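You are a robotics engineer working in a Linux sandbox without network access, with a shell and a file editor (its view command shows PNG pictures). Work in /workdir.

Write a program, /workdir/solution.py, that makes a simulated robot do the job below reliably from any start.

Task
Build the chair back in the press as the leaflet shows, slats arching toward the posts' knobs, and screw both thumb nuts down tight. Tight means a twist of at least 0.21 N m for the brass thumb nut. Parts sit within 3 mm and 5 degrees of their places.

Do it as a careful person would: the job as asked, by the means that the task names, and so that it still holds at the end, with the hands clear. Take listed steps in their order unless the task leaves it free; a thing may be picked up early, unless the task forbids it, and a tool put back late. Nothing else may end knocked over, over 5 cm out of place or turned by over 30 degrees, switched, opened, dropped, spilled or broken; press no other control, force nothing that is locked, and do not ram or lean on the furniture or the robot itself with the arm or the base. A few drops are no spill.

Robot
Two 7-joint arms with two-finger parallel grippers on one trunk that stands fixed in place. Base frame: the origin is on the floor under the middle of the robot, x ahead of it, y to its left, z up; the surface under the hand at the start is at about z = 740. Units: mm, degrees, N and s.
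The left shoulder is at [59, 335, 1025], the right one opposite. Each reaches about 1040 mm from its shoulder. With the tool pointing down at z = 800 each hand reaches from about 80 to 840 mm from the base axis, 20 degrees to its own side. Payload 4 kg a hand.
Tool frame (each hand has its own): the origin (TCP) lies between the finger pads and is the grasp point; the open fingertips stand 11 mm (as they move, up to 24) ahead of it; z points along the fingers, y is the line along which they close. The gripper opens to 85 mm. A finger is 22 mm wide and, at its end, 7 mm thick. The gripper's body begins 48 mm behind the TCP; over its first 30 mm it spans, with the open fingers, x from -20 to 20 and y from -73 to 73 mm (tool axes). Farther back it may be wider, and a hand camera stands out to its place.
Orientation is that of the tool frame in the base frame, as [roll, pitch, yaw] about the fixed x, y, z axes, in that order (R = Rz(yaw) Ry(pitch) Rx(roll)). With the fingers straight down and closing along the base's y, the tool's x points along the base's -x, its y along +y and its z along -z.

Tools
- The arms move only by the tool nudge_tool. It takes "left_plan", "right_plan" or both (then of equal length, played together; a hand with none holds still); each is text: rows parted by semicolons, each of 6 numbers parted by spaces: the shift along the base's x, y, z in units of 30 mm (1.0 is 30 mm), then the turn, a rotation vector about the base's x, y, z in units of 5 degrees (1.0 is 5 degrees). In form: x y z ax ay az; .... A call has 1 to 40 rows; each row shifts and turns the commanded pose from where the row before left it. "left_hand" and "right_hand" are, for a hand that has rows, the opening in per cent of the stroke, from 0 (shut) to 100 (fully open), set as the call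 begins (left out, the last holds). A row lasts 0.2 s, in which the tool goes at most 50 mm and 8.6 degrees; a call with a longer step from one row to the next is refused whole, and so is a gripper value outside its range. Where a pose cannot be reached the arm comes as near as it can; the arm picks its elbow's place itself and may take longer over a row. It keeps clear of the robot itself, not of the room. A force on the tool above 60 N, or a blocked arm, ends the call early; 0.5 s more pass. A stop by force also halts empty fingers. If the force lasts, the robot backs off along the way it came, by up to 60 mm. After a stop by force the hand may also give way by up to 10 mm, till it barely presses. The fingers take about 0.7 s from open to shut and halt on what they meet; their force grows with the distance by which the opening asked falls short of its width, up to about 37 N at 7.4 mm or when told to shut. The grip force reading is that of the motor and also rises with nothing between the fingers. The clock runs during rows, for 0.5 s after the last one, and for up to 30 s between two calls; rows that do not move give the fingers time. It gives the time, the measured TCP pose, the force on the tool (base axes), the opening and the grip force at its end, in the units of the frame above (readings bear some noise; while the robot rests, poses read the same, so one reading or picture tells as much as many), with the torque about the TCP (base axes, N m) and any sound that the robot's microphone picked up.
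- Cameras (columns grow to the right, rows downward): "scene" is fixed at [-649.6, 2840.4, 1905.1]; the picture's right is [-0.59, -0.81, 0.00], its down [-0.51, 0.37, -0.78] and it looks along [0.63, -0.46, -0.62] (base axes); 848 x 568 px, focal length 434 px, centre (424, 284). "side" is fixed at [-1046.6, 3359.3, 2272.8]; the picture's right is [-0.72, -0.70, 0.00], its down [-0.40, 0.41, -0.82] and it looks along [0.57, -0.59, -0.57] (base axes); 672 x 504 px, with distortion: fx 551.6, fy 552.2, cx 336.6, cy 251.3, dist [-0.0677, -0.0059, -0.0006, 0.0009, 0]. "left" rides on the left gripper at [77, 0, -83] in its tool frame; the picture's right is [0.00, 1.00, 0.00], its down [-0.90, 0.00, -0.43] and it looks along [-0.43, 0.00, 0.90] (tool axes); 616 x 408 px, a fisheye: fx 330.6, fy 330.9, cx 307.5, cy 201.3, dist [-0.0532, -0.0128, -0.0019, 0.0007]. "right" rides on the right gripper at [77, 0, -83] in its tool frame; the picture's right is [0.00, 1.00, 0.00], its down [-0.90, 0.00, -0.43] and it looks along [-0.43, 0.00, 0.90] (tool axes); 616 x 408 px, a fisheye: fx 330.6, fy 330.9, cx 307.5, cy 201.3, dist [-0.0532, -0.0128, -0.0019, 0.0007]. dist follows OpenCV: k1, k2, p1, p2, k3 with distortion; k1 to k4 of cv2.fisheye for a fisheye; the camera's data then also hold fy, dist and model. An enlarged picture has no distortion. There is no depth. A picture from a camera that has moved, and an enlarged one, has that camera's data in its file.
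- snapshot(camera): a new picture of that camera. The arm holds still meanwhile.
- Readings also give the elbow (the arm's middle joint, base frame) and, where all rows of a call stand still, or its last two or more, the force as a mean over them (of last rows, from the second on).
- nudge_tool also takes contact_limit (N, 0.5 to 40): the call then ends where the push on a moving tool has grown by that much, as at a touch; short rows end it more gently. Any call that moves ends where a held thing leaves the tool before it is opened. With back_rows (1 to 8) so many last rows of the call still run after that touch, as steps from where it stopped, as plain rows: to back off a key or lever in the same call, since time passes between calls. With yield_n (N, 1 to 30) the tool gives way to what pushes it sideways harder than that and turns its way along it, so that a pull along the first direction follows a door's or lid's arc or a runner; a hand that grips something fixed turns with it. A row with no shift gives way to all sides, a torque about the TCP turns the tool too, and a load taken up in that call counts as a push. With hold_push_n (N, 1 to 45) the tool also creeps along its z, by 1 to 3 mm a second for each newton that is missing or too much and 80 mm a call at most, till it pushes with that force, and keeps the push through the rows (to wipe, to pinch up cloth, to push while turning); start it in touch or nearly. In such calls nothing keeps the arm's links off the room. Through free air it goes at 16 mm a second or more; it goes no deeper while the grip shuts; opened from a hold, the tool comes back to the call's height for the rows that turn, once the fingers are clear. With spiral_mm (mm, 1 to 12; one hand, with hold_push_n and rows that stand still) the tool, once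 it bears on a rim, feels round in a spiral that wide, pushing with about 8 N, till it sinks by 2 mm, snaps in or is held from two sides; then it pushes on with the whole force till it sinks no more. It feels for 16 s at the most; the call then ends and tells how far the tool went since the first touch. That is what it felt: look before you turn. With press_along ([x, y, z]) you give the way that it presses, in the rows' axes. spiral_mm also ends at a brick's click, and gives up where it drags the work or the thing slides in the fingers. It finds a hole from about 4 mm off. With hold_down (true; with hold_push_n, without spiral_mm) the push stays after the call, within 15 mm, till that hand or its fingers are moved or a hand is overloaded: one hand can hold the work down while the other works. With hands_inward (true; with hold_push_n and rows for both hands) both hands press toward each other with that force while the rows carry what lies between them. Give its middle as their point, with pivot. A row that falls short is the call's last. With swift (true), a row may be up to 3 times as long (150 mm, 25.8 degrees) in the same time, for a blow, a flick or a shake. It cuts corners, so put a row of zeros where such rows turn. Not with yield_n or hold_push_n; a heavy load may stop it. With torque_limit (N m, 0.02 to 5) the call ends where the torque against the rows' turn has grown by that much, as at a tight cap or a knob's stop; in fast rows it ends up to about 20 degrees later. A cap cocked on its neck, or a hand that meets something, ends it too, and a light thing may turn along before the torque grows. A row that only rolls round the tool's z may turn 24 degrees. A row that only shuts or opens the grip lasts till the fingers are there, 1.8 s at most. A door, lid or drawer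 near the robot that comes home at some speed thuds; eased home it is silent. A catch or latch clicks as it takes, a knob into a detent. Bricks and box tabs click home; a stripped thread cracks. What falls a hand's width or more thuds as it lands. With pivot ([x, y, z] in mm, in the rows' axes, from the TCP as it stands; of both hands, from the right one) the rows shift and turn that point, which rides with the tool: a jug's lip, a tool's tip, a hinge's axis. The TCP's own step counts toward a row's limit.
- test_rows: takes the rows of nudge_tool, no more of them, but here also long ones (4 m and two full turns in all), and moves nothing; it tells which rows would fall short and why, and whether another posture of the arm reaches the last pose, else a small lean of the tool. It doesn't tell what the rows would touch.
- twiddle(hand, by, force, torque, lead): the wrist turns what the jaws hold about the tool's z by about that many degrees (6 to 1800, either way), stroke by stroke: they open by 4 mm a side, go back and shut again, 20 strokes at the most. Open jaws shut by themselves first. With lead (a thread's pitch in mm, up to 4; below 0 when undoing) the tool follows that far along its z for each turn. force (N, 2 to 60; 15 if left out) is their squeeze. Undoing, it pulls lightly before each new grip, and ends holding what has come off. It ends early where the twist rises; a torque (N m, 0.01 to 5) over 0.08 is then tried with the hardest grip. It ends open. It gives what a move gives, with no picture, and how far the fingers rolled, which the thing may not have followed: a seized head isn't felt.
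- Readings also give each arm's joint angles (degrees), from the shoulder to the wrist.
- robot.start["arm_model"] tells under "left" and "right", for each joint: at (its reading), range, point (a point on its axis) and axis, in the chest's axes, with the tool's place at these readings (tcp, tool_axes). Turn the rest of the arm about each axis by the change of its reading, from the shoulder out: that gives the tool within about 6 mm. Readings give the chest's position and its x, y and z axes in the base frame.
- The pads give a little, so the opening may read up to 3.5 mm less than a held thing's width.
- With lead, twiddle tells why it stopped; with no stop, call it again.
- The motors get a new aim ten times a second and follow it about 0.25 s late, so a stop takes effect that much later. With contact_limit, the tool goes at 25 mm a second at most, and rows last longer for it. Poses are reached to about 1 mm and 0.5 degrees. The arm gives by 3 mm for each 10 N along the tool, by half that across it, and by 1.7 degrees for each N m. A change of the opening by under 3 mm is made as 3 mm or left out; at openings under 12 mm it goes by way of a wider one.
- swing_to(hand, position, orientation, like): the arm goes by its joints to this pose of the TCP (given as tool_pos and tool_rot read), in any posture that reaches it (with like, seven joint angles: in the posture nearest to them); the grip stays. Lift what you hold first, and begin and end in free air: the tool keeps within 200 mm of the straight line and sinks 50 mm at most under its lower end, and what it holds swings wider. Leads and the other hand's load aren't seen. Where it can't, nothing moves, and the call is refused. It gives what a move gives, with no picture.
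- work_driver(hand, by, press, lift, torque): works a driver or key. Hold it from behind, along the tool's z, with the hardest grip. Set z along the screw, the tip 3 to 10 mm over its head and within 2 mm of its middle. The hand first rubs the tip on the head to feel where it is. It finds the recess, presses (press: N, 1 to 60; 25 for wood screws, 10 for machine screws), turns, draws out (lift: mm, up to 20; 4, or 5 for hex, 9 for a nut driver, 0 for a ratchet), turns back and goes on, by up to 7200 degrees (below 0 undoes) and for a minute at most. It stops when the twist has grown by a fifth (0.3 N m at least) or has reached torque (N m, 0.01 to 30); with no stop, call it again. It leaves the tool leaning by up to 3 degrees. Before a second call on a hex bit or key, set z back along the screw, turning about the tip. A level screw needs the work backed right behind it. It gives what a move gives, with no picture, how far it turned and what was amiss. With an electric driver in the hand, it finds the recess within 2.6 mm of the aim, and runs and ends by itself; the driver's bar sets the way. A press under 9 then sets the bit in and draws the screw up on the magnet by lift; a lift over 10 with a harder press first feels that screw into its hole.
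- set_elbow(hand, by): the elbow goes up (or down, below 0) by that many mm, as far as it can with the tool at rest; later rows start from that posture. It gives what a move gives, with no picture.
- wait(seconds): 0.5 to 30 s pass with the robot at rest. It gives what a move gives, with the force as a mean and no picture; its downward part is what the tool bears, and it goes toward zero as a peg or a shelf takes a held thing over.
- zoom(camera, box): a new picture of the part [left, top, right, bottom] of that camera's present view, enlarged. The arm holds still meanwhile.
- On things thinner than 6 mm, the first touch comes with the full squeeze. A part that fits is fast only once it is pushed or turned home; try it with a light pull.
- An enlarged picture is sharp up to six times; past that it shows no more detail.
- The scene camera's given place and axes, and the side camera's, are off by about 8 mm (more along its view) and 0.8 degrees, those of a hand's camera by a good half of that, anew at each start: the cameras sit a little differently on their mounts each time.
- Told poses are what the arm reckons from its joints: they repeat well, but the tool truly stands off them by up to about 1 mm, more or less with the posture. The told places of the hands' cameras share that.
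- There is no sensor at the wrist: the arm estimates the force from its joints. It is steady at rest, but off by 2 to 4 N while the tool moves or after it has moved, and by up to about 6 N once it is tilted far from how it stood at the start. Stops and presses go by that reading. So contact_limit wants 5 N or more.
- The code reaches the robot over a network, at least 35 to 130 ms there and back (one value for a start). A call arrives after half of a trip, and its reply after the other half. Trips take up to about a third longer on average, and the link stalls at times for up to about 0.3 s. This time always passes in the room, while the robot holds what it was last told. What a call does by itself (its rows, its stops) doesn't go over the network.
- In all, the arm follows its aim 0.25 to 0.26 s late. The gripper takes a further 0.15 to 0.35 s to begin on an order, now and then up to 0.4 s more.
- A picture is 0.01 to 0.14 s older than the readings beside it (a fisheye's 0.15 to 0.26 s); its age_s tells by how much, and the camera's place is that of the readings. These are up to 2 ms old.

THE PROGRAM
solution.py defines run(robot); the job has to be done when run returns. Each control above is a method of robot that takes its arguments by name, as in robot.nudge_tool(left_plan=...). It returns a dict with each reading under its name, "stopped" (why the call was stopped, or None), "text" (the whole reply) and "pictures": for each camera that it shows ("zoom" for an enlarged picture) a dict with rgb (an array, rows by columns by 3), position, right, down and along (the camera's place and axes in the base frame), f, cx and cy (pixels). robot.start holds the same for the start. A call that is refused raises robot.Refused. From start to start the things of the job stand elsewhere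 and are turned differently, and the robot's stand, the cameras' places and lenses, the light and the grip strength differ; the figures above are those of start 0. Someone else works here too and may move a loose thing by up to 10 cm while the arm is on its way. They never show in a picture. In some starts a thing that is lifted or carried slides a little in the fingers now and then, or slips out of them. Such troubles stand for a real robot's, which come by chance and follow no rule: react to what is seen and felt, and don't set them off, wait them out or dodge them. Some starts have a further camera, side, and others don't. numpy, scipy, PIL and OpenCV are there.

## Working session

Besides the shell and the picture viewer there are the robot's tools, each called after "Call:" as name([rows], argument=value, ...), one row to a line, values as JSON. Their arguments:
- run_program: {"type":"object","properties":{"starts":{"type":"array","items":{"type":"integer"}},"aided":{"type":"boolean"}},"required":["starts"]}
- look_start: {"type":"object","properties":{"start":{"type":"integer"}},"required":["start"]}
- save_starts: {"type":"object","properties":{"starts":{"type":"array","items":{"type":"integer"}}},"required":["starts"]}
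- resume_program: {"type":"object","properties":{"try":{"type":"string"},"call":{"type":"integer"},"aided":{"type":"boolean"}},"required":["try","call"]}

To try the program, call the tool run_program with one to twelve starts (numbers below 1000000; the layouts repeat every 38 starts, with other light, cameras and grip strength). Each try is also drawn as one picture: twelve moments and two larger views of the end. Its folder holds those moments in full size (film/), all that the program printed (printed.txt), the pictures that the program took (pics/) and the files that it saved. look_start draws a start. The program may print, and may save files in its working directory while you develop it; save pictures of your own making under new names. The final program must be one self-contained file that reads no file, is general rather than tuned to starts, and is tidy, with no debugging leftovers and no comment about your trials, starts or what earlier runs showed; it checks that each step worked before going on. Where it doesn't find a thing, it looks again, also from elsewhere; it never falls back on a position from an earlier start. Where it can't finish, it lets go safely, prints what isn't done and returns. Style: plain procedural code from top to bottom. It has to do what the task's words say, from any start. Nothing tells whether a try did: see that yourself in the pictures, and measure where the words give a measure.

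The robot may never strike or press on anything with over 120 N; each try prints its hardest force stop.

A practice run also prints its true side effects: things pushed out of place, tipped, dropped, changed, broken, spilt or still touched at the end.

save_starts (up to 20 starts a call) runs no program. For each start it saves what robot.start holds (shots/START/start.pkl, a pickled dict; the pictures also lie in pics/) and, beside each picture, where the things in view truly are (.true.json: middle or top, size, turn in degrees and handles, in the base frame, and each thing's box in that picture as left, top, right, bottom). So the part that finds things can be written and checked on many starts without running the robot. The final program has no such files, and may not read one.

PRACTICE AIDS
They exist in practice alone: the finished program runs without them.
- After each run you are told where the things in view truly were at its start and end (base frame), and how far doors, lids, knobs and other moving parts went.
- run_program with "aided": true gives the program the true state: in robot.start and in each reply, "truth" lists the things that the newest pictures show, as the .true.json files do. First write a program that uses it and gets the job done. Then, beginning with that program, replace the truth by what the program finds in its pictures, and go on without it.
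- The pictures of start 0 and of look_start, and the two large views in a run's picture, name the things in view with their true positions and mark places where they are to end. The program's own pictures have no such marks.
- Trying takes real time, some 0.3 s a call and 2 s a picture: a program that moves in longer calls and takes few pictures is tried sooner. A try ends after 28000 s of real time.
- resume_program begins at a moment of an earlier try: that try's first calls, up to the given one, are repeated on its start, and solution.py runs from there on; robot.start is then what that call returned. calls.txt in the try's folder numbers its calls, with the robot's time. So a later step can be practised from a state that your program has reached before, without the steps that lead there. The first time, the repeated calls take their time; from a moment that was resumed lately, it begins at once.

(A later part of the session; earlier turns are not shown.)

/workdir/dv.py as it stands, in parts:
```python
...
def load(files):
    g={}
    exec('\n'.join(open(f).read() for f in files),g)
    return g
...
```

```bash
cd /workdir; cat src/c_fit.py src/d_look.py src/e_parts.py
```

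```text
# ---------------------------------------------------------------- fitting shapes to pictures

MOUNT_ERROR = {"left": np.zeros(6), "right": np.zeros(6)}


def camera_of(shot, error=None):
    """The true pose of the camera that took a picture: x to the right, y down, z along its view."""
    error = MOUNT_ERROR[shot["hand"]] if error is None else error
    return shot["told"] @ frame(error[:3], error[3:])


def project(shot, points, error=None):
    local = apply(inv(camera_of(shot, error)), points)
    if shot.get("model") != "fisheye":
        return local[..., :2] / np.maximum(local[..., 2:], 1.0) * shot["f"] + (shot["cx"], shot["cy"])
    radius = np.maximum(np.hypot(local[..., 0], local[..., 1]), 1e-9)
    angle = np.minimum(np.arctan2(radius, local[..., 2]), 1.5)
    bent = angle * np.polyval(np.r_[shot["dist"][::-1], 1.0], angle ** 2)
    return local[..., :2] * (bent / radius)[..., None] * (shot["f"], shot["fy"]) + (shot["cx"], shot["cy"])


def hidden(points, eye, things):
    """Which of the points cannot be seen from the eye for the things (shape, pose) in between."""
    out = np.zeros(len(points), bool)
    starts = points + 3.0 * unit(eye - points)
    for part, pose in things:
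        back = inv(pose)
        start, end = apply(back, starts), apply(back, eye)
        for planes in part["planes"]:
            near = start @ planes[:, :3].T + planes[:, 3] + 0.05
            far = end @ planes[:, :3].T + planes[:, 3] + 0.05
            cross = near / np.where(np.abs(near - far) < 1e-9, 1e-9, near - far)
            enter = np.where(near > 0, np.where(far > 0, 2.0, cross), 0.0).max(axis=1)
            leave = np.where((near <= 0) & (far > 0), cross, 1.0).min(axis=1)
            out |= enter < leave
    return out


def visible_edges(part, pose, shot, others):
    """Indices of the part's edge samples that should show in the picture."""
    eye = camera_of(shot)[:3, 3]
    view = unit(apply(inv(pose), eye) - part["points"])
    one, two = (view * part["one"]).sum(axis=1), (view * part["two"]).sum(axis=1)
    outline = (one > 0) != (two > 0)
    crease = part["sharp"] & (np.minimum(one, two) > 0.12)
    index = np.flatnonzero((outline | crease) & (np.abs((view * part["along"]).sum(axis=1)) < 0.995))
    points = apply(pose, part["points"][index])
    pixels = project(shot, points)
    inside = ((pixels > 3) & (pixels < np.array(shot["rgb"].shape[1::-1]) - 4)).all(axis=1)
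    inside &= apply(inv(camera_of(shot)), points)[:, 2] > 20
    index, points = index[inside], points[inside]
    return index[~hidden(points, eye, [(part, pose)] + list(others) + shot["blocks"])]


def edge_profiles(part, pose, shot, others, reach):
    """How much the picture looks like an edge at offsets (mm) across each visible edge sample."""
    index = visible_edges(part, pose, shot, others)
    if len(index) < 3:
        return None
    points = apply(pose, part["points"][index])
    pixels = project(shot, points)
    along = unit(project(shot, points + 0.3 * part["along"][index] @ pose[:3, :3].T) - pixels)
    across = along[:, ::-1] * (1, -1)
    ray = points - camera_of(shot)[:3, 3]
    aside = unit(np.cross(ray, part["along"][index] @ pose[:3, :3].T))
    scale = np.abs(((project(shot, points + aside) - pixels) * across).sum(axis=1))
    pitch = max(0.7 / np.median(scale), reach / 60)
    offsets = np.arange(-np.ceil(reach / pitch) - 4, np.ceil(reach / pitch) + 5) * pitch
    line = pixels[:, None] + across[:, None] * (offsets[None] * scale[:, None])[..., None]
    colour = 0.0
    for slide in (-1.2, -0.6, 0.0, 0.6, 1.2):
        spot = (line + along[:, None] * np.maximum(1.0, 0.5 * scale)[:, None, None] * slide).astype(np.float32)
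        colour = colour + cv2.remap(shot["tone"], spot[..., 0], spot[..., 1], cv2.INTER_LINEAR,
                                    borderMode=cv2.BORDER_REPLICATE) / 5
    slope = np.linalg.norm(gaussian_filter1d(colour, 1.2, axis=1, order=1), axis=2)
    peak = (slope[:, 1:-1] > slope[:, :-2]) & (slope[:, 1:-1] >= slope[:, 2:])
    rows, columns = np.nonzero(peak)
    before, here, after = (slope[rows, columns + k] for k in range(3))
    where = offsets[columns + 1] + pitch * 0.5 * (before - after) / (before - 2 * here + after)
    strength = here ** 2 / (here ** 2 + 0.03 ** 2)
    keep = strength > 0.05
    return {"shot": shot, "local": part["points"][index], "pixels": pixels, "across": across / scale[:, None],
            "rows": rows[keep], "where": where[keep], "strength": strength[keep], "pitch": pitch}


def offsets_of(profile, pose, error=None):
    """How far (mm) each sample would move across its edge with the part at this pose."""
    moved = project(profile["shot"], apply(pose, profile["local"]), error) - profile["pixels"]
    return (moved * profile["across"]).sum(axis=1)


def pull_of(profile, offsets, width):
    """For each sample, the way to the best edge near its offset and how much that edge counts."""
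    away = profile["where"] - offsets[profile["rows"]]
    weight = profile["strength"] * np.exp(-0.5 * (away / max(width, 0.8 * profile["pitch"])) ** 2)
    order = np.argsort(weight)
    way, best = np.zeros(len(offsets)), np.zeros(len(offsets))
    way[profile["rows"][order]], best[profile["rows"][order]] = away[order], weight[order]
    return way, best


def scan(profiles, slopes, steps, width):
    """The edge support at each of many small steps of the pose."""
    support = np.zeros(len(steps))
    for profile, slope in zip(profiles, slopes):
        cell = max(width, profile["pitch"]) / 2
        half = int(np.abs(profile["where"]).max(initial=1.0) / cell) + 6
        table = np.zeros((len(slope), 2 * half + 1), np.float32)
        for k in range(-4, 5):
            column = np.round(profile["where"] / cell).astype(int) + k
            value = profile["strength"] * np.exp(-0.125 * (column - profile["where"] / cell) ** 2)
            np.maximum.at(table, (profile["rows"], column + half), value)
        some = np.arange(0, len(slope), 1 + len(slope) // 400)
        column = np.clip(np.round(slope[some] @ steps.T / cell).astype(int) + half, 0, 2 * half)
        support += table[some[:, None], column].sum(axis=0) * len(slope) / len(some)
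    return support


def fit(part, pose, shots, free, others=(), scanned=3):
    """Fit a part's pose to pictures; gives the pose and the share of its edges that were found.

    `free` holds the ways in which the pose may be off: rows of shift and turn in base axes, each
    as long as the largest error expected. The first `scanned` of them are searched through."""
    free = np.array(free, float)
    total, found = np.zeros(len(free)), 0.0
    for width in (None, 0.6, 0.35, 0.2):
        reach = 2.5
        if width is None:
            corners = np.vstack(part["solids"])
            spans = np.array([np.linalg.norm(apply(nudged(pose, way), corners) - apply(pose, corners), axis=1).max()
                              for way in free[:scanned]])
            reach = max(reach, size(spans))
        profiles = [p for p in (edge_profiles(part, pose, shot, others, reach) for shot in shots) if p]
        if not profiles:
            return pose, 0.0
        slopes = [np.array([offsets_of(p, nudged(pose, 0.01 * way)) * 100 for way in free]).T for p in profiles]
        step = np.zeros(len(free))
        if width is None:
            width = max(0.5, float(spans.prod() / 1200) ** (1 / scanned))
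            axes = [np.linspace(-1, 1, 2 * int(np.ceil(span / width)) + 1) for span in spans]
            steps = np.zeros((int(np.prod([len(a) for a in axes])), len(free)))
            steps[:, :scanned] = np.array(np.meshgrid(*axes)).reshape(scanned, -1).T
            support = scan(profiles, slopes, steps, width)
            step = steps[np.argmax(support * (1 - 0.03 * (steps ** 2).sum(axis=1)))]
        for _ in range(6):
            pulls = [pull_of(p, slope @ step, width) for p, slope in zip(profiles, slopes)]
            way, weight = np.hstack([w for w, _ in pulls]), np.hstack([w for _, w in pulls])
            slope = np.vstack(slopes)
            step = step + np.linalg.solve(slope.T @ (slope * weight[:, None]) + 2 * np.eye(len(free)),
                                          slope.T @ (way * weight) - 2 * (total + step))
        pose, total, found = nudged(pose, step @ free), total + step, float(weight.mean())
    return pose, found


def as_shot(picture, hand, blocks=()):
    shot = dict(picture, hand=hand, blocks=list(blocks), told=np.eye(4))
    axes = np.array([picture["right"], picture["down"], picture["along"]], float).T
    shot["told"][:3, :3] = Rotation.from_matrix(axes).as_matrix()
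    shot["told"][:3, 3] = picture["position"]
    shot["tone"] = np.log(cv2.GaussianBlur(picture["rgb"].astype(np.float32), (0, 0), 0.6) + 25.0)
    return shot
# ---------------------------------------------------------------- choosing where to look from

LENS = {}      # for each hand, its camera's data and that camera's pose in the tool's frame


def view_cost(hand, poses, points, toward, distance):
    """How poorly tool poses show the points, seen from about that distance on the side `toward`."""
    cameras = poses @ LENS[hand]["mount"]
    local = np.einsum("nji,nkj->nki", cameras[:, :3, :3], points[None] - cameras[:, None, :3, 3])
    radius = np.maximum(np.hypot(local[..., 0], local[..., 1]), 1e-6)
    off = np.degrees(np.arctan2(radius, local[..., 2])) / radius
    side, down = np.abs(local[..., 0] * off), local[..., 1] * off
    fingers = np.minimum(down - 3, np.maximum(side - 11, down - 26))
    outside = np.maximum(np.maximum(side - 44, -down - 28), np.maximum(fingers, 0)).max(axis=1)
    away = cameras[:, :3, 3] - points.mean(axis=0)
    angle = np.degrees(np.arccos(np.clip(unit(away) @ unit(toward), -1, 1)))
    return outside + (angle / 16) ** 2 + (np.log(np.linalg.norm(away, axis=1) / distance) / 0.28) ** 2


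def viewpoint(hand, points, toward, distance, blocks, others=None):
    """The cost of the best posture for looking at the points, and that posture."""
    points, here = np.atleast_2d(points), joints(hand)
    low, high = np.array(NOW["arm_model"][hand]["range"]).T
    usual = CHANCE.normal((0, 25, 0, 95, 0, 55, 0), (50, 25, 40, 30, 50, 35, 90), (2500, 7))
    angles = np.vstack([here, CHANCE.normal(here, 25, (1500, 7)), usual])
    for spread in (16, 11, 8, 5, 3, 0):
        angles = np.clip(angles, low + 8, high - 8)
        cost = view_cost(hand, chain(hand, angles)[2], points, toward, distance)
        cost += np.abs(angles - here).max(axis=1) / 60 + (np.abs(angles - here).max(axis=1) > 0.5) * 0.4
        order = np.argsort(cost)[:250]
        angles, cost = angles[order], cost[order]
        cost += np.maximum(0, 25 - room(hand, angles, 85, LOAD[hand], blocks, others)) / 3
        cost += np.maximum(0, 1 - slack(hand, angles) / 20) ** 2
        best = np.argsort(cost)[:30]
        found = cost[best[0]], angles[best[0]]
        angles = np.vstack([angles[best], CHANCE.normal(np.repeat(angles[best], 40, axis=0), spread)])
    return found if room(hand, found[1], 85, LOAD[hand], blocks, others)[0] > 12 else (np.inf, None)
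# ---------------------------------------------------------------- the parts, each in its own frame

TABLE = 740.0
RUNG_HOLES, SLAT_SLOTS = (-167.0, -107.0, -47.0), (17.5, 77.5, 137.5)      # along a post, from its middle
CRADLES, RODS, ROD_TOP = (-115.0, 130.0), (-240.0, 240.0), 248.0            # on the press, from its middle


def block(x0, x1, y0, y1, z0, z1):
    return shift((x0 + x1) / 2, (y0 + y1) / 2, (z0 + z1) / 2), np.array([x1 - x0, y1 - y0, z1 - z0]) / 2


def holds(point, headings, width, pitches, depths, cost=0.0, liked=15):
    """Grasps (tool pose, width, cost) round a point, which the fingertips pass by one of the depths."""
    return [(aim(point, heading, pitch) @ shift(x=5 * np.sin(np.radians(pitch)), z=depth - fingertip(width)), width,
             cost + ((pitch - liked) / 45) ** 2 + (depths[0] - depth) / 8)
            for heading in headings for pitch in pitches for depth in depths]


def part(solids, marks, grasps, turns=(0,), flips=(0,), spacing=1.5):
    """A part's shape with the blocks and balls that cover it, its grasps and the turns that leave it alike."""
    out = shape(solids, marks, spacing)
    out["blocks"] = [block(*np.c_[points.min(axis=0), points.max(axis=0)].ravel()) for points in solids]
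    low, high = np.vstack(solids).min(axis=0), np.vstack(solids).max(axis=0)
    cells = np.ceil((high - low) / max(min(high - low), 14) - 0.2).clip(1).astype(int)
    out["balls"] = np.array([[*(low + (np.array(cell) + 0.5) * (high - low) / cells), size((high - low) / cells) / 2.3]
                             for cell in np.ndindex(*cells)])
    out["grasps"], out["alike"] = grasps, np.array([turn(z=z) @ turn(x=x) for z in turns for x in flips])
    return out


def make_press():
    solids = [box(-39.5, 39.5, -269.5, 269.5, 0, 19.6)]
    for y in CRADLES:
        solids.append(box(-25, 25, y - 13.8, y + 13.8, 19.6, 28))
        solids += [np.array([[side * x, y + end, z] for end in (-13.8, 13.8)
                             for x, z in ((14.35, 28), (25, 28), (25, 55), (17.35, 55), (14.35, 52))]) for side in (1, -1)]
    for y, side in ((-214.3, -1), (200.8, 1)):
        solids.append(np.array([[x, y + side * out, z] for x in (-15, 15)
                                for out, z in ((0, 19.6), (14, 19.6), (14, 50), (3.4, 50), (0, 46.6))]))
    solids += [lathe([(4, 26), (4, ROD_TOP - 1.2), (2.8, ROD_TOP)], 0, y) for y in RODS]
    return part(solids, (), [], spacing=2.0)


def make_post():
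    body = np.array([[x + way * inset, a * y, b * z] for x, way in ((-207, 1), (173, -1))
                     for inset, y, z in ((0, 14, 9), (3.5, 9, 14)) for a in (1, -1) for b in (1, -1)])
    knob = lathe([(6.2, 177.3), (11, 184.6), (11.5, 191.5), (8, 200.5), (3, 206.5)])[:, ::-1]
    marks = [ring(r, z, x) for x in RUNG_HOLES for r, z in ((5, 12.4), (6.6, 14))]
    marks += [rectangle(12.6 + out, 3.1 + out, 12.4 + out, x) for x in SLAT_SLOTS for out in (0, 1.6)]
    grasps = [(side @ pose, width, cost) for side in (np.eye(4), turn(x=180)) for x in (-12, -50, 25)
              for pose, width, cost in holds((x, 0, 0), (0, 180), 28, range(-30, 71, 10), (11, 7), abs(x + 12) / 30)]
    return part([body, knob], marks, grasps, spacing=2.0)


def make_rung():
    half = [(4.0, 69), (4.75, 68.2), (4.76, 55), (5.7, 35), (6.35, 15)]
    grasps = holds((0, 0, 55), (0,), 10.5, range(-55, 66, 10), (12, 5), liked=5)
    return part([lathe(half + [(6.5, 0)] + [(r, -z) for r, z in half])], (), grasps, range(0, 360, 15), (0, 180))


def make_slat():
    body = np.array([[x, y, 53 * z] for z in np.linspace(-1, 1, 13) for y in (-3, 3)
                     for x in (-12.5, 12.5 + 12.6 * np.cos(z * np.pi / 2))])
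    tenons = [np.vstack([rectangle(12.4, 3, 53 * end), rectangle(12.4, 3, 68.2 * end), rectangle(11.6, 2.2, 69 * end)])
              for end in (1, -1)]
    grasps = holds((0, 0, 54), (0, 180), 6, range(-30, 61, 10), (12,), liked=5)
    grasps += holds((0, 0, 62), (90, -90), 25, range(-55, 66, 10), (6, 4), cost=1.0)
    return part([body] + tenons, (), grasps, flips=(0, 180))


def make_saddle():
    solids = [box(-14, 14, -25, 25, 0, 12), box(-14, 14, 14.5, 25, -12, 0), box(-14, 14, -25, -14.5, -12, 0)]
    grasps = holds((0, 0, 2), (0,), 50, range(-20, 61, 10), (10, 6))
    grasps += holds((0, 0, 9), (90,), 28, range(-20, 61, 10), (6, 3), cost=0.5)
    return part(solids, (), grasps, (0, 180))


def make_bar():
    grasps = [grasp for x in (0, -40, 40)
              for grasp in holds((x, 0, 0), (0,), 30, range(-30, 71, 10), (7, 4, 1), abs(x) / 25)]
    return part([box(-260, 260, -15, 15, -10, 10)], [ring(5, 10, x) for x in RODS], grasps, (0, 180), (0, 180), 2.0)


def make_washer():
    grasps = holds((0, 0, 0), (0,), 24, range(0, 66, 10), (5,), liked=35)
    return part([lathe([(12, -1.5), (12, 1.5)])], [ring(4.5, 1.5)], grasps, range(0, 360, 15), (0, 180), 1.0)


def make_nut():
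    grasps = holds((0, 0, 1), (15,), 31, range(0, 66, 10), (6, 3), liked=25)
    return part([lathe([(16, -7.5), (16, 7.5)], sides=12)], [ring(4.3, 7.5)], grasps, range(0, 360, 30), spacing=1.0)


PARTS = {"press": make_press(), "post": make_post(), "rung": make_rung(), "slat": make_slat(),
         "saddle": make_saddle(), "bar": make_bar(), "washer": make_washer(), "nut": make_nut(),
         "rack": part([box(-62.5, 62.5, -80, 80, 0, 22)], (), [], spacing=2.0),
         "rest": part([box(-60, 60, -30, 30, 0, 3), box(-41, -29, -22, 22, 3, 15), box(29, 41, -22, 22, 3, 15)],
                      (), [], (0, 180))}
```

```bash
cd /workdir; cat src/g_plan.py src/z_log.py devtruth.py exp3.py e1.py e2.py vis.py mm.py dv.py
```

```text
# ---------------------------------------------------------------- choosing a grasp

THINGS = {}      # name -> pose of each thing whose place is known; a name begins with the thing's kind
BACK_OFF = 70.0


def part_of(name):
    return PARTS[name.split()[0]]


def blocks_but(*names):
    """What the arms must keep clear of: the room round the press, and all known things but the named ones."""
    press = THINGS["press"]
    fixed = [block(-345, 600, -600, 1500, -120, 1.2), block(-1500, 1500, -700, -486, -700, 1500),
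             block(105, 330, -360, 200, 0, 280), block(330, 500, -700, 1500, 0, 1500),
             block(-330, 330, 545, 1300, 0, 330)]
    out = [(press @ pose, half) for pose, half in fixed] + [block(-260, -110, -90, 90, 0, 2200)]
    return out + [(THINGS[name] @ pose, half) for name in THINGS if name not in names
                  for pose, half in part_of(name)["blocks"]]


def hand_room(poses, width, blocks):
    balls = hand_balls(width)
    return room_for(carried(poses, balls), balls[:, 3], blocks)


def pick_path(pose, lift):
    return [pose @ shift(z=-BACK_OFF), pose, shift(z=lift) @ pose]


def place_path(pose, drop):
    return [shift(z=drop) @ pose, pose, pose @ shift(z=-BACK_OFF)]


def rough_costs(hand, name, poses, height, width, blocks, part_pose):
    """For tool poses at a part, a quick cost (infinite where the hand won't fit) and the opening to come with."""
    cost, wide = np.full(len(poses), np.inf), np.zeros(len(poses))
    reach = np.array([stretch(hand, p) for p in (poses, shift(z=height) @ poses, poses @ shift(z=-BACK_OFF))])
    index = np.flatnonzero((reach.min(axis=0) > 262) & (reach.max(axis=0) < 729) & (poses[:, 2, 2] < -0.2))
    if len(index):
        index = index[hand_room(poses[index], width, blocks) > 0]
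    own = [(part_pose @ pose, half) for pose, half in part_of(name)["blocks"]]
    for extra in (6, 10, 16):
        if not len(index):
            break
        ways = [poses[index] @ shift(z=-back) for back in (0, 12, 25, 45)]
        spare = np.min([hand_room(way, width + extra, blocks) for way in ways], axis=0)
        index = index[(spare > 0) & (hand_room(poses[index], width + extra, own) > -1)]
        cost[index], wide[index] = (16 - extra) / 5, width + extra
    across = np.maximum(0, poses[:, 1, 3] * (1 if hand == "right" else -1) - 60) / 200
    return cost + across + np.maximum(0, reach.max(axis=0) - 660) / 25 + np.maximum(0, 340 - reach.min(axis=0)) / 40, wide


def choose_grasp(name, goals, lift, drop, hands=HANDS):
    """The best way to take a thing from where it is to one of the goals (pose, cost), or None."""
    thing, blocks, options = part_of(name), blocks_but(name), []
    for hand in hands:
        for grasp, width, cost in thing["grasps"]:
            picks = THINGS[name] @ thing["alike"] @ grasp
            pick_cost, pick_wide = rough_costs(hand, name, picks, lift, width, blocks, THINGS[name])
            if not np.isfinite(pick_cost.min()):
                continue
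            for goal, extra in goals:
                places = goal @ thing["alike"] @ grasp
                place_cost, place_wide = rough_costs(hand, name, places, drop, width, blocks, goal)
                if np.isfinite(place_cost.min()):
                    options.append((cost + extra + pick_cost.min() + place_cost.min(), cost + extra, hand, grasp, width,
                                    (picks, pick_cost, pick_wide, pick_path, lift),
                                    (places, place_cost, place_wide, place_path, drop)))
    best = {"cost": np.inf}
    for count, (rough, cost, hand, grasp, width, *ends) in enumerate(sorted(options, key=lambda option: option[0])):
        if rough + 1.0 > best["cost"] or (count > 12 and "hand" in best):
            break
        chosen = []
        for poses, costs, wides, path, height in ends:
            order = [k for k in np.argsort(costs + facing(hand, poses))[:5] if np.isfinite(costs[k])]
            tried = [(costs[k] + best_posture(hand, path(poses[k], height), wides[k], blocks, [])[0], k) for k in order]
            extra, k = min(tried)
            cost += extra
            chosen += [poses[k], wides[k]]
        if cost < best["cost"]:
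            best = dict(zip(("pick", "pick width", "place", "place width"), chosen), cost=cost, hand=hand, grasp=grasp,
                        width=width)
    return best if "hand" in best else None


def facing(hand, poses):
    """A small cost for tool poses whose camera is not on the side away from the shoulder."""
    away = unit((poses[:, :3, 3] - chain(hand, np.zeros(7))[0][0, 1]) * (1, 1, 0))
    return 0.5 * (1 - (unit(poses[:, :3, 0] * (1, 1, 0)) * away).sum(axis=1))
# ---- dev logging
import pickle, time
_call = call
NCALL=[0]
def call(control, **a):
    t=time.time()
    try: r = _call(control, **a)
    except NOW['robot'].Refused as e:
        print('   REFUSED',control,e,{k:np.round(v).tolist() for k,v in a.items() if k in('position','orientation','like')}); raise
    NCALL[0]+=1
    h = a.get('hand') or ('left' if 'left_plan' in a else 'right' if 'right_plan' in a else None)
    if h:
        opts={k:v for k,v in a.items() if k not in ('hand','left_plan','right_plan','position','orientation','like')}
        ex=[l for l in r['text'].split('\n') if l and not l.startswith(('left_','right_','clock','chest','left joints','right joints','stops so','hardest press'))]
        dq='' if 'like' not in a else 'dq %.1f'%np.abs(np.array(a['like'])-r[h+'_joint angles']).max()
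        print('   #%d %.0fs %s %s'%(NCALL[0],r['clock'],control[:5],h[0]), r[h+'_tool_pos'], r[h+'_tool_rot'], 'F', r[h+'_force'], 'T',r[h+'_ft_torque'],'w', r[h+'_gripper_width'], 'J', [int(v) for v in r[h+'_joint angles']], dq, {k:(round(v,2) if isinstance(v,float) else v) for k,v in opts.items()} or '', ' | '.join(ex)[:400])
    return r
def keep(name, obj): pickle.dump(obj, open(name+'.pkl','wb'))
def tr(*names):
    for t in NOW.get('truth') or []:
        if any(n in t['name'] for n in names): print('      T', t['name'],t['centre'],t['yaw'],t['tilt'])
def load_truth(things):
    cnt={}
    kinds={'ash chair post':'post','short oak rung':'rung','arched cherry slat':'slat','walnut saddle block':'saddle','press bar':'bar','steel washer':'washer','brass thumb nut':'nut'}
    out={}
    for t in things:
        k=kinds.get(t['name'])
        if not k: continue
        T=shift(*t['centre'])@turn(z=t['yaw'])
        if k=='post':
            n='post upper' if t['tilt']>90 else 'post lower'
            if t['tilt']>90: T=T@turn(x=180)
        else:
            n='%s %d'%(k,cnt.get(k,0)); cnt[k]=cnt.get(k,0)+1
        if k=='slat': T=T@shift(x=-6.3)
        if k=='nut': T[2,3]=747.5
        if k=='washer': T[2,3]=756.5
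        out[n]=T
    s=[out[n] for n in out if n.startswith('slat')]
    if len(s)==3:
        T=s[0].copy(); T[:3,3]=np.mean([a[:3,3] for a in s],0); T[2,3]=740; out['rack']=T@shift(x=-32.7)
    w=[out[n] for n in out if n.startswith('washer')]
    if len(w)==2:
        T=w[0].copy(); T[:3,3]=(w[0][:3,3]+w[1][:3,3])/2; T[2,3]=740; out['rest']=T
    return out
def goals_of():
    P=THINGS['press']; LOW=P@shift(0,-7,42)@turn(z=-90)
    g={'post lower':LOW}
    for k in range(3): g['rung %d'%k]=LOW@shift(RUNG_HOLES[k],0,69)
    for k in range(3): g['slat %d'%k]=LOW@shift(SLAT_SLOTS[k],0,69)
    g['post upper']=LOW@shift(z=138)@turn(x=180)
    for k in range(2): g['saddle %d'%k]=P@shift(0,CRADLES[k],194)@turn(z=90)
    g['bar 0']=P@shift(z=216)@turn(z=90)
    for k in range(2): g['washer %d'%k]=P@shift(0,RODS[k],227.5+8)
    for k in range(2): g['nut %d'%k]=P@shift(0,RODS[k],248+7.5)
    return g
def zoom(h, P, span, name):
    T=tool(h); c=apply(inv(T@LENS[h]['mount']),P)
    r = np.hypot(c[0], c[1]); t = np.arctan2(r, c[2]); td = t*(1-0.0532*t**2-0.0128*t**4-0.0019*t**6+0.0007*t**8)
    u,v=307.5+330.6*td*c[0]/max(r,1e-9), 201.3+330.9*td*c[1]/max(r,1e-9); s=max(330*span/size(c)/2,30)
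    try: r=call('zoom',camera=h,box=[int(max(0,u-s)), int(max(0,v-s)), int(min(615,u+s)), int(min(407,v+s))])
    except NOW['robot'].Refused: return
    p=r['pictures']['zoom']; p['tool']=T; p['truth']=r.get('truth'); p['hand']=h; p['other']=tool(OTHER[h]); keep(name,p)
def park(h):
    s=1 if h=='left' else -1
    travel(h,best_posture(h,[aim((380,s*330,1130),0,20)],85,blocks_but(),[])[1],blocks_but())
def goto(h,path,w,name):
    c,q=best_posture(h,path,w,blocks_but(name))
    if q is None:
        park(OTHER[h]); c,q=best_posture(h,path,w,blocks_but(name))
    travel(h,q,blocks_but() if not len(LOAD[h]) else blocks_but(name))
def view(h,pts,toward,d,others=None):
    if opening(h)<80: grip(h,85)
    c,q=viewpoint(h,np.array(pts,float),np.array(toward,float),d,blocks_but(),others); print('view',c)
    if q is None: park(h)
    else: travel(h,q,blocks_but())
def take(name,goal,lift,drop,hands=HANDS,watch=None):
    b=choose_grasp(name,[(goal,0)],lift,drop,hands); h=b['hand']; print('==',name,h,b['cost'],b['width'])
    goto(h,pick_path(b['pick'],lift),b['pick width'],name)
    move(h,[b['pick']],100,width=b['pick width']) if opening(h)<b['pick width']+5 and opening(h)>b['pick width']-5 else (grip(h,b['pick width']),move(h,[b['pick']],100))
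    grip(h,0); balls=part_of(name)['balls']; LOAD[h]=np.c_[apply(inv(b['pick'])@THINGS[name],balls[:,:3]),balls[:,3]]
    move(h,[shift(z=lift)@b['pick']],100); del THINGS[name]
    if watch is not None:
        q=best_posture(h,place_path(b['place'],drop),b['place width'],blocks_but(name),[])[1]
        view(OTHER[h],watch,(-1,.7 if h=='right' else -.7,.7),330,[joints(h),q])
    goto(h,place_path(b['place'],drop),b['place width'],name)
    return b,h
def let_go(name,goal,b):
    h=b['hand']; grip(h,b['place width']); LOAD[h]=np.zeros((0,4)); move(h,[AIM[h]@shift(z=-70)],100); THINGS[name]=goal
def simple(name,lift,drop,near,watch=None,over=2,limit=8):
    goal=GOALS[name]; b,h=take(name,goal,lift,drop,watch=watch)
    move(h,[shift(z=near)@b['place']],80)
    move(h,[shift(z=-over)@b['place']],25,contact_limit=limit)
    let_go(name,goal,b)
GOALS={}
def setup(robot,done=()):
    NOW.update(START,robot=robot); NOW.update(robot.start)
    for h in HANDS: AIM[h]=tool(h); LENS[h]={'mount':inv(shift(77,0,-83))}; m=np.eye(4); m[:3,:3]=np.array([[0,1,0],[-0.9027,0,-0.4302],[-0.4302,0,0.9027]]).T; m[:3,3]=(77,0,-83); LENS[h]['mount']=m
    THINGS.update(load_truth(TRUTH)); THINGS['press']=shift(603.05,9.36,740); GOALS.update(goals_of())
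    for n in done: THINGS[n]=GOALS[n]
def run(robot):
    setup(robot)
    park('left')
    simple('post lower',60,50,22)
    W=[(603,190,800),(603,-150,800),(603,190,920),(603,-150,920)]
    for n in ['rung 0','rung 1','rung 2','slat 0','slat 1','slat 2']:
        simple(n,45,40,17,W); zoom('right',GOALS[n][:3,3],200,n.replace(' ','')); tr(n[:4])
    view('left',[(603,190,920),(603,-150,920)],(0,.3,1),300); zoom('left',(603,110,920),170,'tops_a'); zoom('left',(603,-80,920),170,'tops_b')
    zoom('right',(603,110,900),170,'tops_c'); zoom('right',(603,-80,900),170,'tops_d'); tr('rung','slat','post')
def run(robot):
    setup(robot,['post lower','rung 0','rung 1','rung 2','slat 0','slat 1','slat 2'])
    W=[(603,210,920),(603,-210,920)]
    name='post upper'; goal=GOALS[name]; b,h=take(name,goal,60,40,watch=W); o=OTHER[h]
    move(h,[shift(z=17)@b['place']],60)
    zoom(o,(603,130,920),170,'up_a'); zoom(o,(603,-120,920),170,'up_b')
    for z in (11,8,5,2,0,-2):
        move(h,[shift(z=z)@b['place']],15,rest=2)
        if NOW[h+'_force'][2]>20: break
    let_go(name,goal,b); zoom(o,(603,130,920),170,'up_c'); zoom(o,(603,-120,920),170,'up_d'); tr('post','rung','slat')
    for n in ('saddle 0','saddle 1'):
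        simple(n,50,40,16); tr('saddle')
    name='bar 0'; goal=GOALS[name]; b,h=take(name,goal,60,55,watch=[(603,249,990),(603,-231,990)]); o=OTHER[h]
    move(h,[shift(z=46)@b['place']],60)
    zoom(o,(603,249,1000),70,'bar_a'); zoom(o,(603,-231,1000),70,'bar_b')
    move(h,[shift(z=-2)@b['place']],25,contact_limit=8)
    zoom(o,(603,249,980),90,'bar_c'); zoom(o,(603,-231,980),90,'bar_d'); tr('bar','saddle')
import numpy as np, cv2, pickle, json, glob
def proj(p, P):
    P=np.asarray(P,float)
    M=np.array([p['right'],p['down'],p['along']])
    c=(P-p['position'])@M.T
    if p.get('model')=='fisheye':
        r=np.hypot(c[...,0],c[...,1]); t=np.arctan2(r,c[...,2]); k=p['dist']
        td=t*(1+k[0]*t**2+k[1]*t**4+k[2]*t**6+k[3]*t**8); s=td/np.maximum(r,1e-9)
        return np.stack([p['cx']+p['f']*s*c[...,0],p['cy']+p['fy']*s*c[...,1]],-1)
    return np.stack([p['cx']+p['f']*c[...,0]/c[...,2],p['cy']+p['f']*c[...,1]/c[...,2]],-1)
def ortho(p,x0,x1,y0,y1,z,res,grid=None):
    # rows: x descending, cols: y descending (as the robot sees it)
    xs=np.arange(x1,x0,-res); ys=np.arange(y1,y0,-res)
    X,Y=np.meshgrid(xs,ys,indexing='ij')
    uv=proj(p,np.stack([X,Y,np.full_like(X,z)],-1)).astype(np.float32)
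    im=cv2.remap(np.ascontiguousarray(p['rgb']),uv[...,0],uv[...,1],cv2.INTER_CUBIC)
    if grid:
        for x in np.arange(np.ceil(x0/grid)*grid,x1,grid):
            r=int(round((x1-x)/res)); im[r:r+1,::4]=(255,0,0); cv2.putText(im,'%d'%x,(0,r),0,.4,(255,255,0),1)
        for y in np.arange(np.ceil(y0/grid)*grid,y1,grid):
            c=int(round((y1-y)/res)); im[::4,c:c+1]=(255,0,0); cv2.putText(im,'%d'%y,(c,10),0,.4,(255,255,0),1)
    return im
def truth(i):
    th={}
    for f in glob.glob(f'/workdir/shots/{i}/pics/*.true.json'):
        for t in json.load(open(f))['things']: th[(t['name'],tuple(t['centre']))]=t
    return [th[k] for k in sorted(th)]
import sys,pickle,cv2,numpy as np,glob,os
# usage: mm.py run cols scale names...
d=glob.glob(f'runs/{int(sys.argv[1]):03d}_*')[0] if sys.argv[1].isdigit() else sys.argv[1]
cols=int(sys.argv[2]); sc=float(sys.argv[3]); ims=[]
for n in sys.argv[4:]:
    fs=sorted(glob.glob(f'{d}/{n}.pkl'))
    if fs: L=[(os.path.basename(f)[:-4],pickle.load(open(f,'rb'))['rgb'][...,::-1]) for f in fs]
    else: L=[(os.path.basename(f)[:-4],cv2.imread(f)) for f in sorted(glob.glob(f'{d}/pics/{n}*.png')+glob.glob(f'{d}/{n}.png')+glob.glob(f'{d}/{n}.jpg'))]
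    for nm,a in L:
        a=np.ascontiguousarray(a[::-1,::-1] if os.environ.get("R") else a)
        g=float(os.environ.get('G',1)); a=(255*(a/255.)**g).astype(np.uint8)
        c=np.zeros((616,616,3),np.uint8); s=616/max(a.shape[:2]); a=cv2.resize(a,None,fx=s,fy=s) if s!=1 else a
        c[:a.shape[0],:a.shape[1]]=a[:616,:616]
        c=cv2.resize(c,None,fx=sc,fy=sc,interpolation=cv2.INTER_AREA if sc<1 else cv2.INTER_CUBIC)
        cv2.putText(c,nm,(5,18),0,.6,(0,0,255),2); ims.append(c)
while len(ims)%cols: ims.append(ims[0]*0)
cv2.imwrite('v/a.png',np.vstack([np.hstack(ims[i:i+cols]) for i in range(0,len(ims),cols)]))
import pickle,glob,sys,os
def load(files):
    g={}
    exec('\n'.join(open(f).read() for f in files),g)
    return g
def draw(g,shot,things,sc=1,others=(),gam=.8):
    import numpy as np,cv2
    im=(255*(shot['rgb'][...,::-1]/255.)**gam).astype(np.uint8)
    im=cv2.resize(im,None,fx=sc,fy=sc,interpolation=cv2.INTER_CUBIC)
    for k,(part,pose) in enumerate(things):
        idx=g['visible_edges'](part,pose,shot,[t for j,t in enumerate(things) if j!=k]+list(others))
        uv=(g['project'](shot,g['apply'](pose,part['points'][idx]))+.5)*sc-.5
        for u in uv: cv2.circle(im,(int(u[0]*16),int(u[1]*16)),int(12*max(1,sc*.6)),(255,0,0) if k%2==0 else (0,200,0),-1,cv2.LINE_AA,4)
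    return im
def sheet(ims,cols,name='v/a.png',sc=1):
    import numpy as np,cv2
    h=max(i.shape[0] for i in ims); w=max(i.shape[1] for i in ims)
    ims=[np.pad(i,((0,h-i.shape[0]),(0,w-i.shape[1]),(0,0))) for i in ims]
    while len(ims)%cols: ims.append(ims[0]*0)
    m=np.vstack([np.hstack(ims[i:i+cols]) for i in range(0,len(ims),cols)])
    if sc!=1: m=cv2.resize(m,None,fx=sc,fy=sc,interpolation=cv2.INTER_AREA)
    cv2.imwrite(name,m)
```

View /workdir/start0/pics/000_right.png

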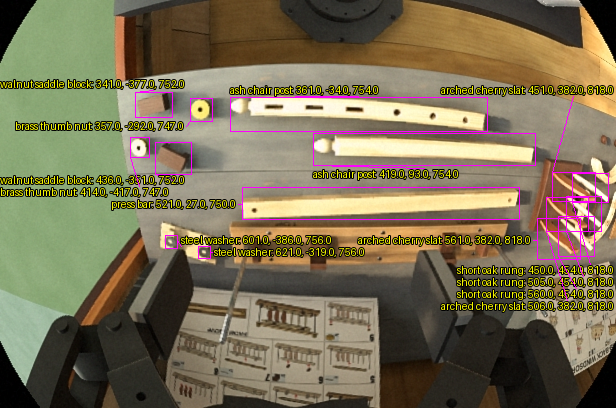

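View /workdir/start0/pics/000_left.png

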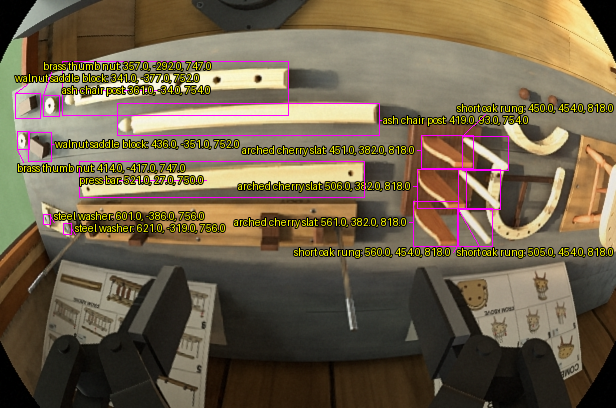

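```bash
cd /workdir; cat runs/012_start0/calls.txt | tail -32 | cut -c1-150; cat runs/012_start0/printed.txt | tail -20 | cut -c1-250; cat e3.py; grep -B0 -A0 REFUSED runs/013_start0/printed.txt | cut -c1-330
```

```text
99 184.1 s zoom
100 188.0 s swing_to
101 189.3 s swing_to
102 190.7 s nudge_tool
103 192.0 s nudge_tool
104 193.9 s nudge_tool
105 195.0 s nudge_tool
106 196.2 s swing_to
107 198.3 s swing_to
108 200.8 s swing_to
109 201.8 s swing_to
110 202.7 s nudge_tool
111 202.8 s zoom
112 202.8 s zoom
113 204.2 s nudge_tool
114 205.3 s nudge_tool
115 206.4 s nudge_tool
116 207.6 s nudge_tool
117 208.7 s nudge_tool
118 209.9 s nudge_tool
119 211.2 s nudge_tool
120 212.6 s nudge_tool
121 212.6 s zoom
122 212.6 s zoom
123 217.0 s swing_to
124 218.1 s nudge_tool
125 219.5 s nudge_tool
126 221.3 s nudge_tool
127 222.4 s nudge_tool
128 226.2 s swing_to
129 231.4 s swing_to
130 236.5 s swing_to
Traceback (most recent call last):
  File "solution.py", line 927, in run
    simple(n,50,40,16); tr('saddle')
    ~~~~~~^^^^^^^^^^^^
  File "solution.py", line 904, in simple
    goal=GOALS[name]; b,h=take(name,goal,lift,drop,watch=watch)
                          ~~~~^^^^^^^^^^^^^^^^^^^^^^^^^^^^^^^^^
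  File "solution.py", line 899, in take
    goto(h,place_path(b['place'],drop),b['place width'],name)
    ~~~~^^^^^^^^^^^^^^^^^^^^^^^^^^^^^^^^^^^^^^^^^^^^^^^^^^^^^
  File "solution.py", line 884, in goto
    travel(h,q,blocks_but() if not len(LOAD[h]) else blocks_but(name))
    ~~~~~~^^^^^^^^^^^^^^^^^^^^^^^^^^^^^^^^^^^^^^^^^^^^^^^^^^^^^^^^^^^^
  File "solution.py", line 389, in travel
    raise Trouble(f"the {hand} arm can't swing to where it is needed")
<run_path>.Trouble: the right arm can't swing to where it is needed
def run(robot):
    setup(robot)
    park('left'); park('right')
    h='right'; rng=np.random.default_rng(1); log=[]
    n=0
    while n<45:
        q=rng.normal((10,20,0,90,0,20,0),(35,20,35,25,50,55,70))
        if slack(h,q)<0: continue
        line=np.linspace(joints(h),q,30)
        if room(h,line,85,LOAD[h],blocks_but()).min()<20: continue
        pl=chain(h,line)[2][:,:3,3]
        dev=np.linalg.norm(pl-np.linspace(pl[0],pl[-1],30),axis=1).max(); sink=pl[[0,-1],2].min()-pl[:,2].min()
        if dev>150 or sink>35 or pl[:,2].min()<1020: continue
        q0=joints(h); t=NOW['clock']; ok=swing(h,q); n+=1
        print('TEST',ok,'dev %.0f sink %.0f'%(dev,sink),q0.round(),q.round(),(joints(h)-q).round() if ok else '', 'dt %.1f dq %.0f'%(NOW['clock']-t,np.abs(q-q0).max()))
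   REFUSED swing_to it found no way there; nothing moved {'position': [530.0, -34.0, 1722.0], 'like': [28.0, 7.0, -8.0, 76.0, -7.0, -44.0, -31.0], 'orientation': [-29.0, -28.0, -103.0]}
--
   REFUSED swing_to it found no way there; nothing moved {'position': [652.0, 197.0, 1314.0], 'like': [-2.0, 54.0, -66.0, 79.0, 48.0, -30.0, -33.0], 'orientation': [-60.0, -51.0, -50.0]}
--
   REFUSED swing_to it found no way there; nothing moved {'position': [627.0, -356.0, 1658.0], 'like': [33.0, 1.0, 19.0, 62.0, 74.0, 34.0, 100.0], 'orientation': [50.0, 68.0, 32.0]}
--
   REFUSED swing_to it found no way there; nothing moved {'position': [602.0, 74.0, 1598.0], 'like': [71.0, 12.0, 37.0, 70.0, -45.0, -14.0, -69.0], 'orientation': [-68.0, 17.0, -56.0]}
--
   REFUSED swing_to it found no way there; nothing moved {'position': [604.0, -229.0, 1509.0], 'like': [17.0, -9.0, 5.0, 95.0, -28.0, -4.0, 11.0], 'orientation': [-66.0, -70.0, -103.0]}
--
   REFUSED swing_to it found no way there; nothing moved {'position': [504.0, 163.0, 1523.0], 'like': [12.0, 11.0, -30.0, 70.0, -75.0, 25.0, 26.0], 'orientation': [-83.0, -38.0, -29.0]}
--
   REFUSED swing_to it found no way there; nothing moved {'position': [310.0, 26.0, 1833.0], 'like': [-1.0, 5.0, -54.0, 67.0, 16.0, -45.0, -45.0], 'orientation': [-9.0, -25.0, -88.0]}
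```

```bash
cd /workdir; cat runs/012_start0/printed.txt | grep -v "^  File\|^    " | cut -c1-260 | tail -32; python3 -c "
import pickle;st=pickle.load(open('shots/0/start.pkl','rb'));print(st['arm_model']);print(st['text'])"
```

```text
   #5 194s nudge l [418.8, 106.2, 766.7] [179.9, -9.9, -89.1] F [1.4, 0.5, -0.7] T [0.24, 0.18, -0.02] w 28.1 J [11, 40, -19, 115, 9, 21, 54]  {'left_hand': 0.0} 
   #6 195s nudge l [418.5, 106.9, 826.6] [179.8, -9.9, -89.0] F [1.1, -0.7, -0.7] T [0.15, -0.02, -0.08] w 28.1 J [8, 33, -22, 113, 6, 31, 55]   
view 0.5537988578596009
   #7 196s swing r [451.7, -100.3, 1056.9] [168.1, 36.0, -155.5] F [1.2, -2.4, 0.2] T [0.32, 0.7, 0.09] w 85.1 J [32, -1, 11, 118, -28, 30, -152] dq 4.7  
   #8 198s swing l [476.9, 99.3, 864.7] [172.9, -8.7, -77.0] F [-0.2, -0.3, -1.6] T [0.1, -0.08, -0.12] w 28.1 J [7, 36, -21, 95, 1, 50, 51] dq 0.4  
   #9 201s swing l [555.5, 19.7, 969.9] [169.5, -12.1, -86.0] F [0.4, -0.7, -2.1] T [0.02, 0.16, -0.07] w 28.1 J [14, 45, -22, 57, 0, 81, 56] dq 0.5  
   #10 202s swing l [603.0, 15.9, 972.7] [-179.8, -9.8, -89.8] F [0.4, 0.2, -1.0] T [0.07, 0.03, -0.11] w 28.1 J [18, 44, -15, 55, 2, 75, 59] dq 0.4  
   #11 203s nudge l [602.8, 15.7, 950.1] [-179.8, -9.9, -89.8] F [-1.3, -0.5, -1.0] T [0.26, -0.33, 0.12] w 28.1 J [18, 45, -15, 57, 3, 72, 59]   
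   #14 204s nudge l [603.2, 15.2, 943.9] [-179.9, -9.9, -89.8] F [-0.6, -0.1, -1.7] T [0.07, -0.2, 0.04] w 28.1 J [18, 46, -15, 58, 3, 71, 59]   
   #15 205s nudge l [602.5, 15.7, 941.2] [-179.8, -9.9, -89.8] F [-0.1, 0.1, -2.1] T [0.0, -0.07, 0.13] w 28.1 J [18, 46, -15, 59, 3, 71, 59]   
   #16 206s nudge l [602.5, 15.7, 937.6] [-179.9, -9.9, -89.8] F [0.0, 0.9, -1.3] T [-0.15, -0.02, 0.15] w 28.1 J [18, 46, -15, 59, 3, 70, 59]   
   #17 208s nudge l [602.6, 15.7, 935.3] [-179.8, -9.9, -89.8] F [-0.5, 0.4, -1.4] T [0.01, -0.12, 0.27] w 28.1 J [18, 46, -15, 59, 3, 70, 59]   
   #18 209s nudge l [602.7, 15.4, 932.8] [-179.8, -9.9, -89.8] F [-0.6, -0.4, -1.9] T [0.1, -0.17, 0.31] w 28.1 J [18, 46, -15, 59, 3, 69, 59]   
   #19 210s nudge l [602.8, 15.3, 932.8] [-179.8, -9.9, -89.8] F [-0.8, -0.4, 1.5] T [0.17, -0.24, 0.34] w 28.1 J [18, 46, -15, 59, 3, 69, 59]   
   #20 211s nudge l [602.9, 15.4, 930.3] [-179.8, -9.9, -89.8] F [-1.2, -1.3, 0.4] T [0.19, -0.4, 0.23] w 43.7 J [18, 46, -15, 60, 3, 69, 59]  {'left_hand': 51.76} 
   #21 213s nudge l [603.0, 28.4, 1000.0] [-179.8, -9.9, -89.8] F [0.2, 0.1, 0.4] T [-0.03, -0.12, -0.03] w 43.7 J [17, 43, -16, 53, 2, 79, 60]   
== saddle 0 right 3.1397362390381662 50
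   #24 217s swing r [379.6, -373.4, 825.5] [-179.8, -29.9, -173.9] F [-1.9, 1.1, 1.6] T [0.12, -0.22, 0.09] w 85.1 J [26, 49, 49, 101, -23, 73, -141] dq 0.1  
   #25 218s nudge r [379.6, -373.5, 825.5] [-179.8, -29.9, -173.9] F [-1.7, 1.1, 1.6] T [0.11, -0.21, 0.08] w 66.2 J [26, 49, 49, 101, -23, 73, -141]  {'right_hand': 77.65} 
   #26 220s nudge r [344.4, -376.2, 764.4] [-179.9, -30.0, -174.0] F [-1.2, 1.7, 1.6] T [-0.02, -0.16, 0.08] w 65.9 J [25, 54, 45, 109, -28, 62, -137]   
   #27 221s nudge r [344.4, -376.1, 764.7] [-179.8, -30.0, -174.0] F [-1.0, 1.7, 1.4] T [-0.02, -0.13, 0.08] w 50.0 J [25, 54, 45, 109, -28, 62, -137]  {'right_hand': 0.0} 
   #28 222s nudge r [344.2, -376.6, 815.2] [-179.8, -30.0, -174.0] F [-2.9, 0.7, 0.6] T [0.12, -0.59, -0.09] w 50.0 J [27, 48, 49, 108, -24, 67, -139]   
   #29 226s swing l [379.3, 330.4, 1130.3] [-180.0, -20.2, -0.1] F [1.7, 0.2, 1.0] T [0.18, 0.19, 0.17] w 43.7 J [1, -14, 1, 106, 0, 67, 0] dq 0.2  
   #30 231s swing r [621.9, -295.5, 1033.8] [-142.3, 0.5, -128.1] F [0.9, -1.8, -0.5] T [-0.02, 0.1, -0.23] w 50.0 J [55, 27, 53, 95, 8, 40, -144] dq 1.5  
   REFUSED swing_to it found no way there; nothing moved
   #31 236s swing r [820.3, -242.2, 1244.1] [-107.5, -49.0, -75.0] F [0.8, -4.4, -0.7] T [-0.24, 0.0, 0.34] w 50.0 J [42, 28, 50, 87, 51, -13, -110] dq 3.2  
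   REFUSED swing_to it found no way there; nothing moved
   REFUSED swing_to it found no way there; nothing moved
   REFUSED swing_to it found no way there; nothing moved
   REFUSED swing_to it found no way there; nothing moved
Traceback (most recent call last):
<run_path>.Trouble: the right arm can't swing to where it is needed
{'left': {'at': [-12.17, 12.62, -42.51, 76.85, 8.5, 93.75, 151.02], 'range': [[-175.0, 175.0], [-126.0, 126.0], [-175.0, 175.0], [2.0, 145.0], [-175.0, 175.0], [-117.0, 117.0], [-175.0, 175.0]], 'point': [[60.0, 330.0, -128.4], [58.9, 335.3, 0.0], [102.5, 351.2, 205.3], [144.3, 355.4, 411.5], [322.9, 248.8, 426.1], [415.2, 197.3, 433.0], [415.1, 197.1, 265.5]], 'axis': [[0.0, 0.0, -1.0], [-0.2108, 0.9775, 0.0], [0.2136, 0.0461, 0.9758], [0.4891, 0.8596, -0.1477], [0.8721, -0.485, 0.0651], [0.486, 0.8739, -0.0002], [-0.0003, -0.0001, -1.0]], 'slides': [False, False, False, False, False, False, False], 'tcp': [415.0, 197.1, 123.5], 'tool_axes': [[-1.0, 0.0018, 0.0003], [0.0018, 1.0, -0.0001], [-0.0003, -0.0001, -1.0]]}, 'right': {'at': [31.4, 6.67, -3.98, 77.25, 0.5, 96.14, 144.71], 'range': [[-175.0, 175.0], [-126.0, 126.0], [-175.0, 175.0], [2.0, 145.0], [-175.0, 175.0], [-117.0, 117.0], [-175.0, 175.0]], 'point': [[60.0, -330.0, -128.4], [62.8, -334.6, 0.0], [87.0, -327.3, 209.0], [104.2, -309.4, 418.0], [269.6, -184.4, 440.2], [355.5, -123.4, 451.4], [355.3, -123.4, 284.0]], 'axis': [[0.0, 0.0, 1.0], [-0.5209, 0.8536, 0.0], [-0.0991, -0.0605, -0.9932], [-0.5785, 0.8157, 0.0081], [-0.8116, -0.5745, -0.1062], [-0.5778, 0.8162, -0.0006], [0.0002, 0.0009, 1.0]], 'slides': [False, False, False, False, False, False, False], 'tcp': [355.3, -123.5, 141.9], 'tool_axes': [[-1.0, 0.0, 0.0002], [0.0, 1.0, -0.0009], [-0.0002, -0.0009, -1.0]]}}
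clock: 0.0
left_tool_pos: [415.3, 197.0, 1148.4]
left_tool_rot: [-180.0, 0.0, 179.9]
left_force: [0.0, 0.0, 0.0]
left_ft_torque: [0.0, 0.0, 0.0]
left_gripper_width: 85.1
left_grasp_force: 0.1
left_joint angles: [-12.2, 12.6, -42.5, 76.8, 8.5, 93.7, 151.0]
left_elbow: [143.9, 354.9, 1436.0]
right_tool_pos: [355.2, -123.6, 1166.9]
right_tool_rot: [-180.0, 0.0, -180.0]
right_force: [0.0, 0.0, 0.0]
right_ft_torque: [0.0, 0.0, 0.0]
right_gripper_width: 85.1
right_grasp_force: 0.1
right_joint angles: [31.4, 6.7, -4.0, 77.2, 0.5, 96.1, 144.7]
right_elbow: [104.1, -309.0, 1443.0]
chest position: [0.0, 0.1, 1024.8]
chest axes: [[1.0, 0.0, 0.0], [0.0, 1.0, 0.0], [0.0, 0.0, 1.0]]
```

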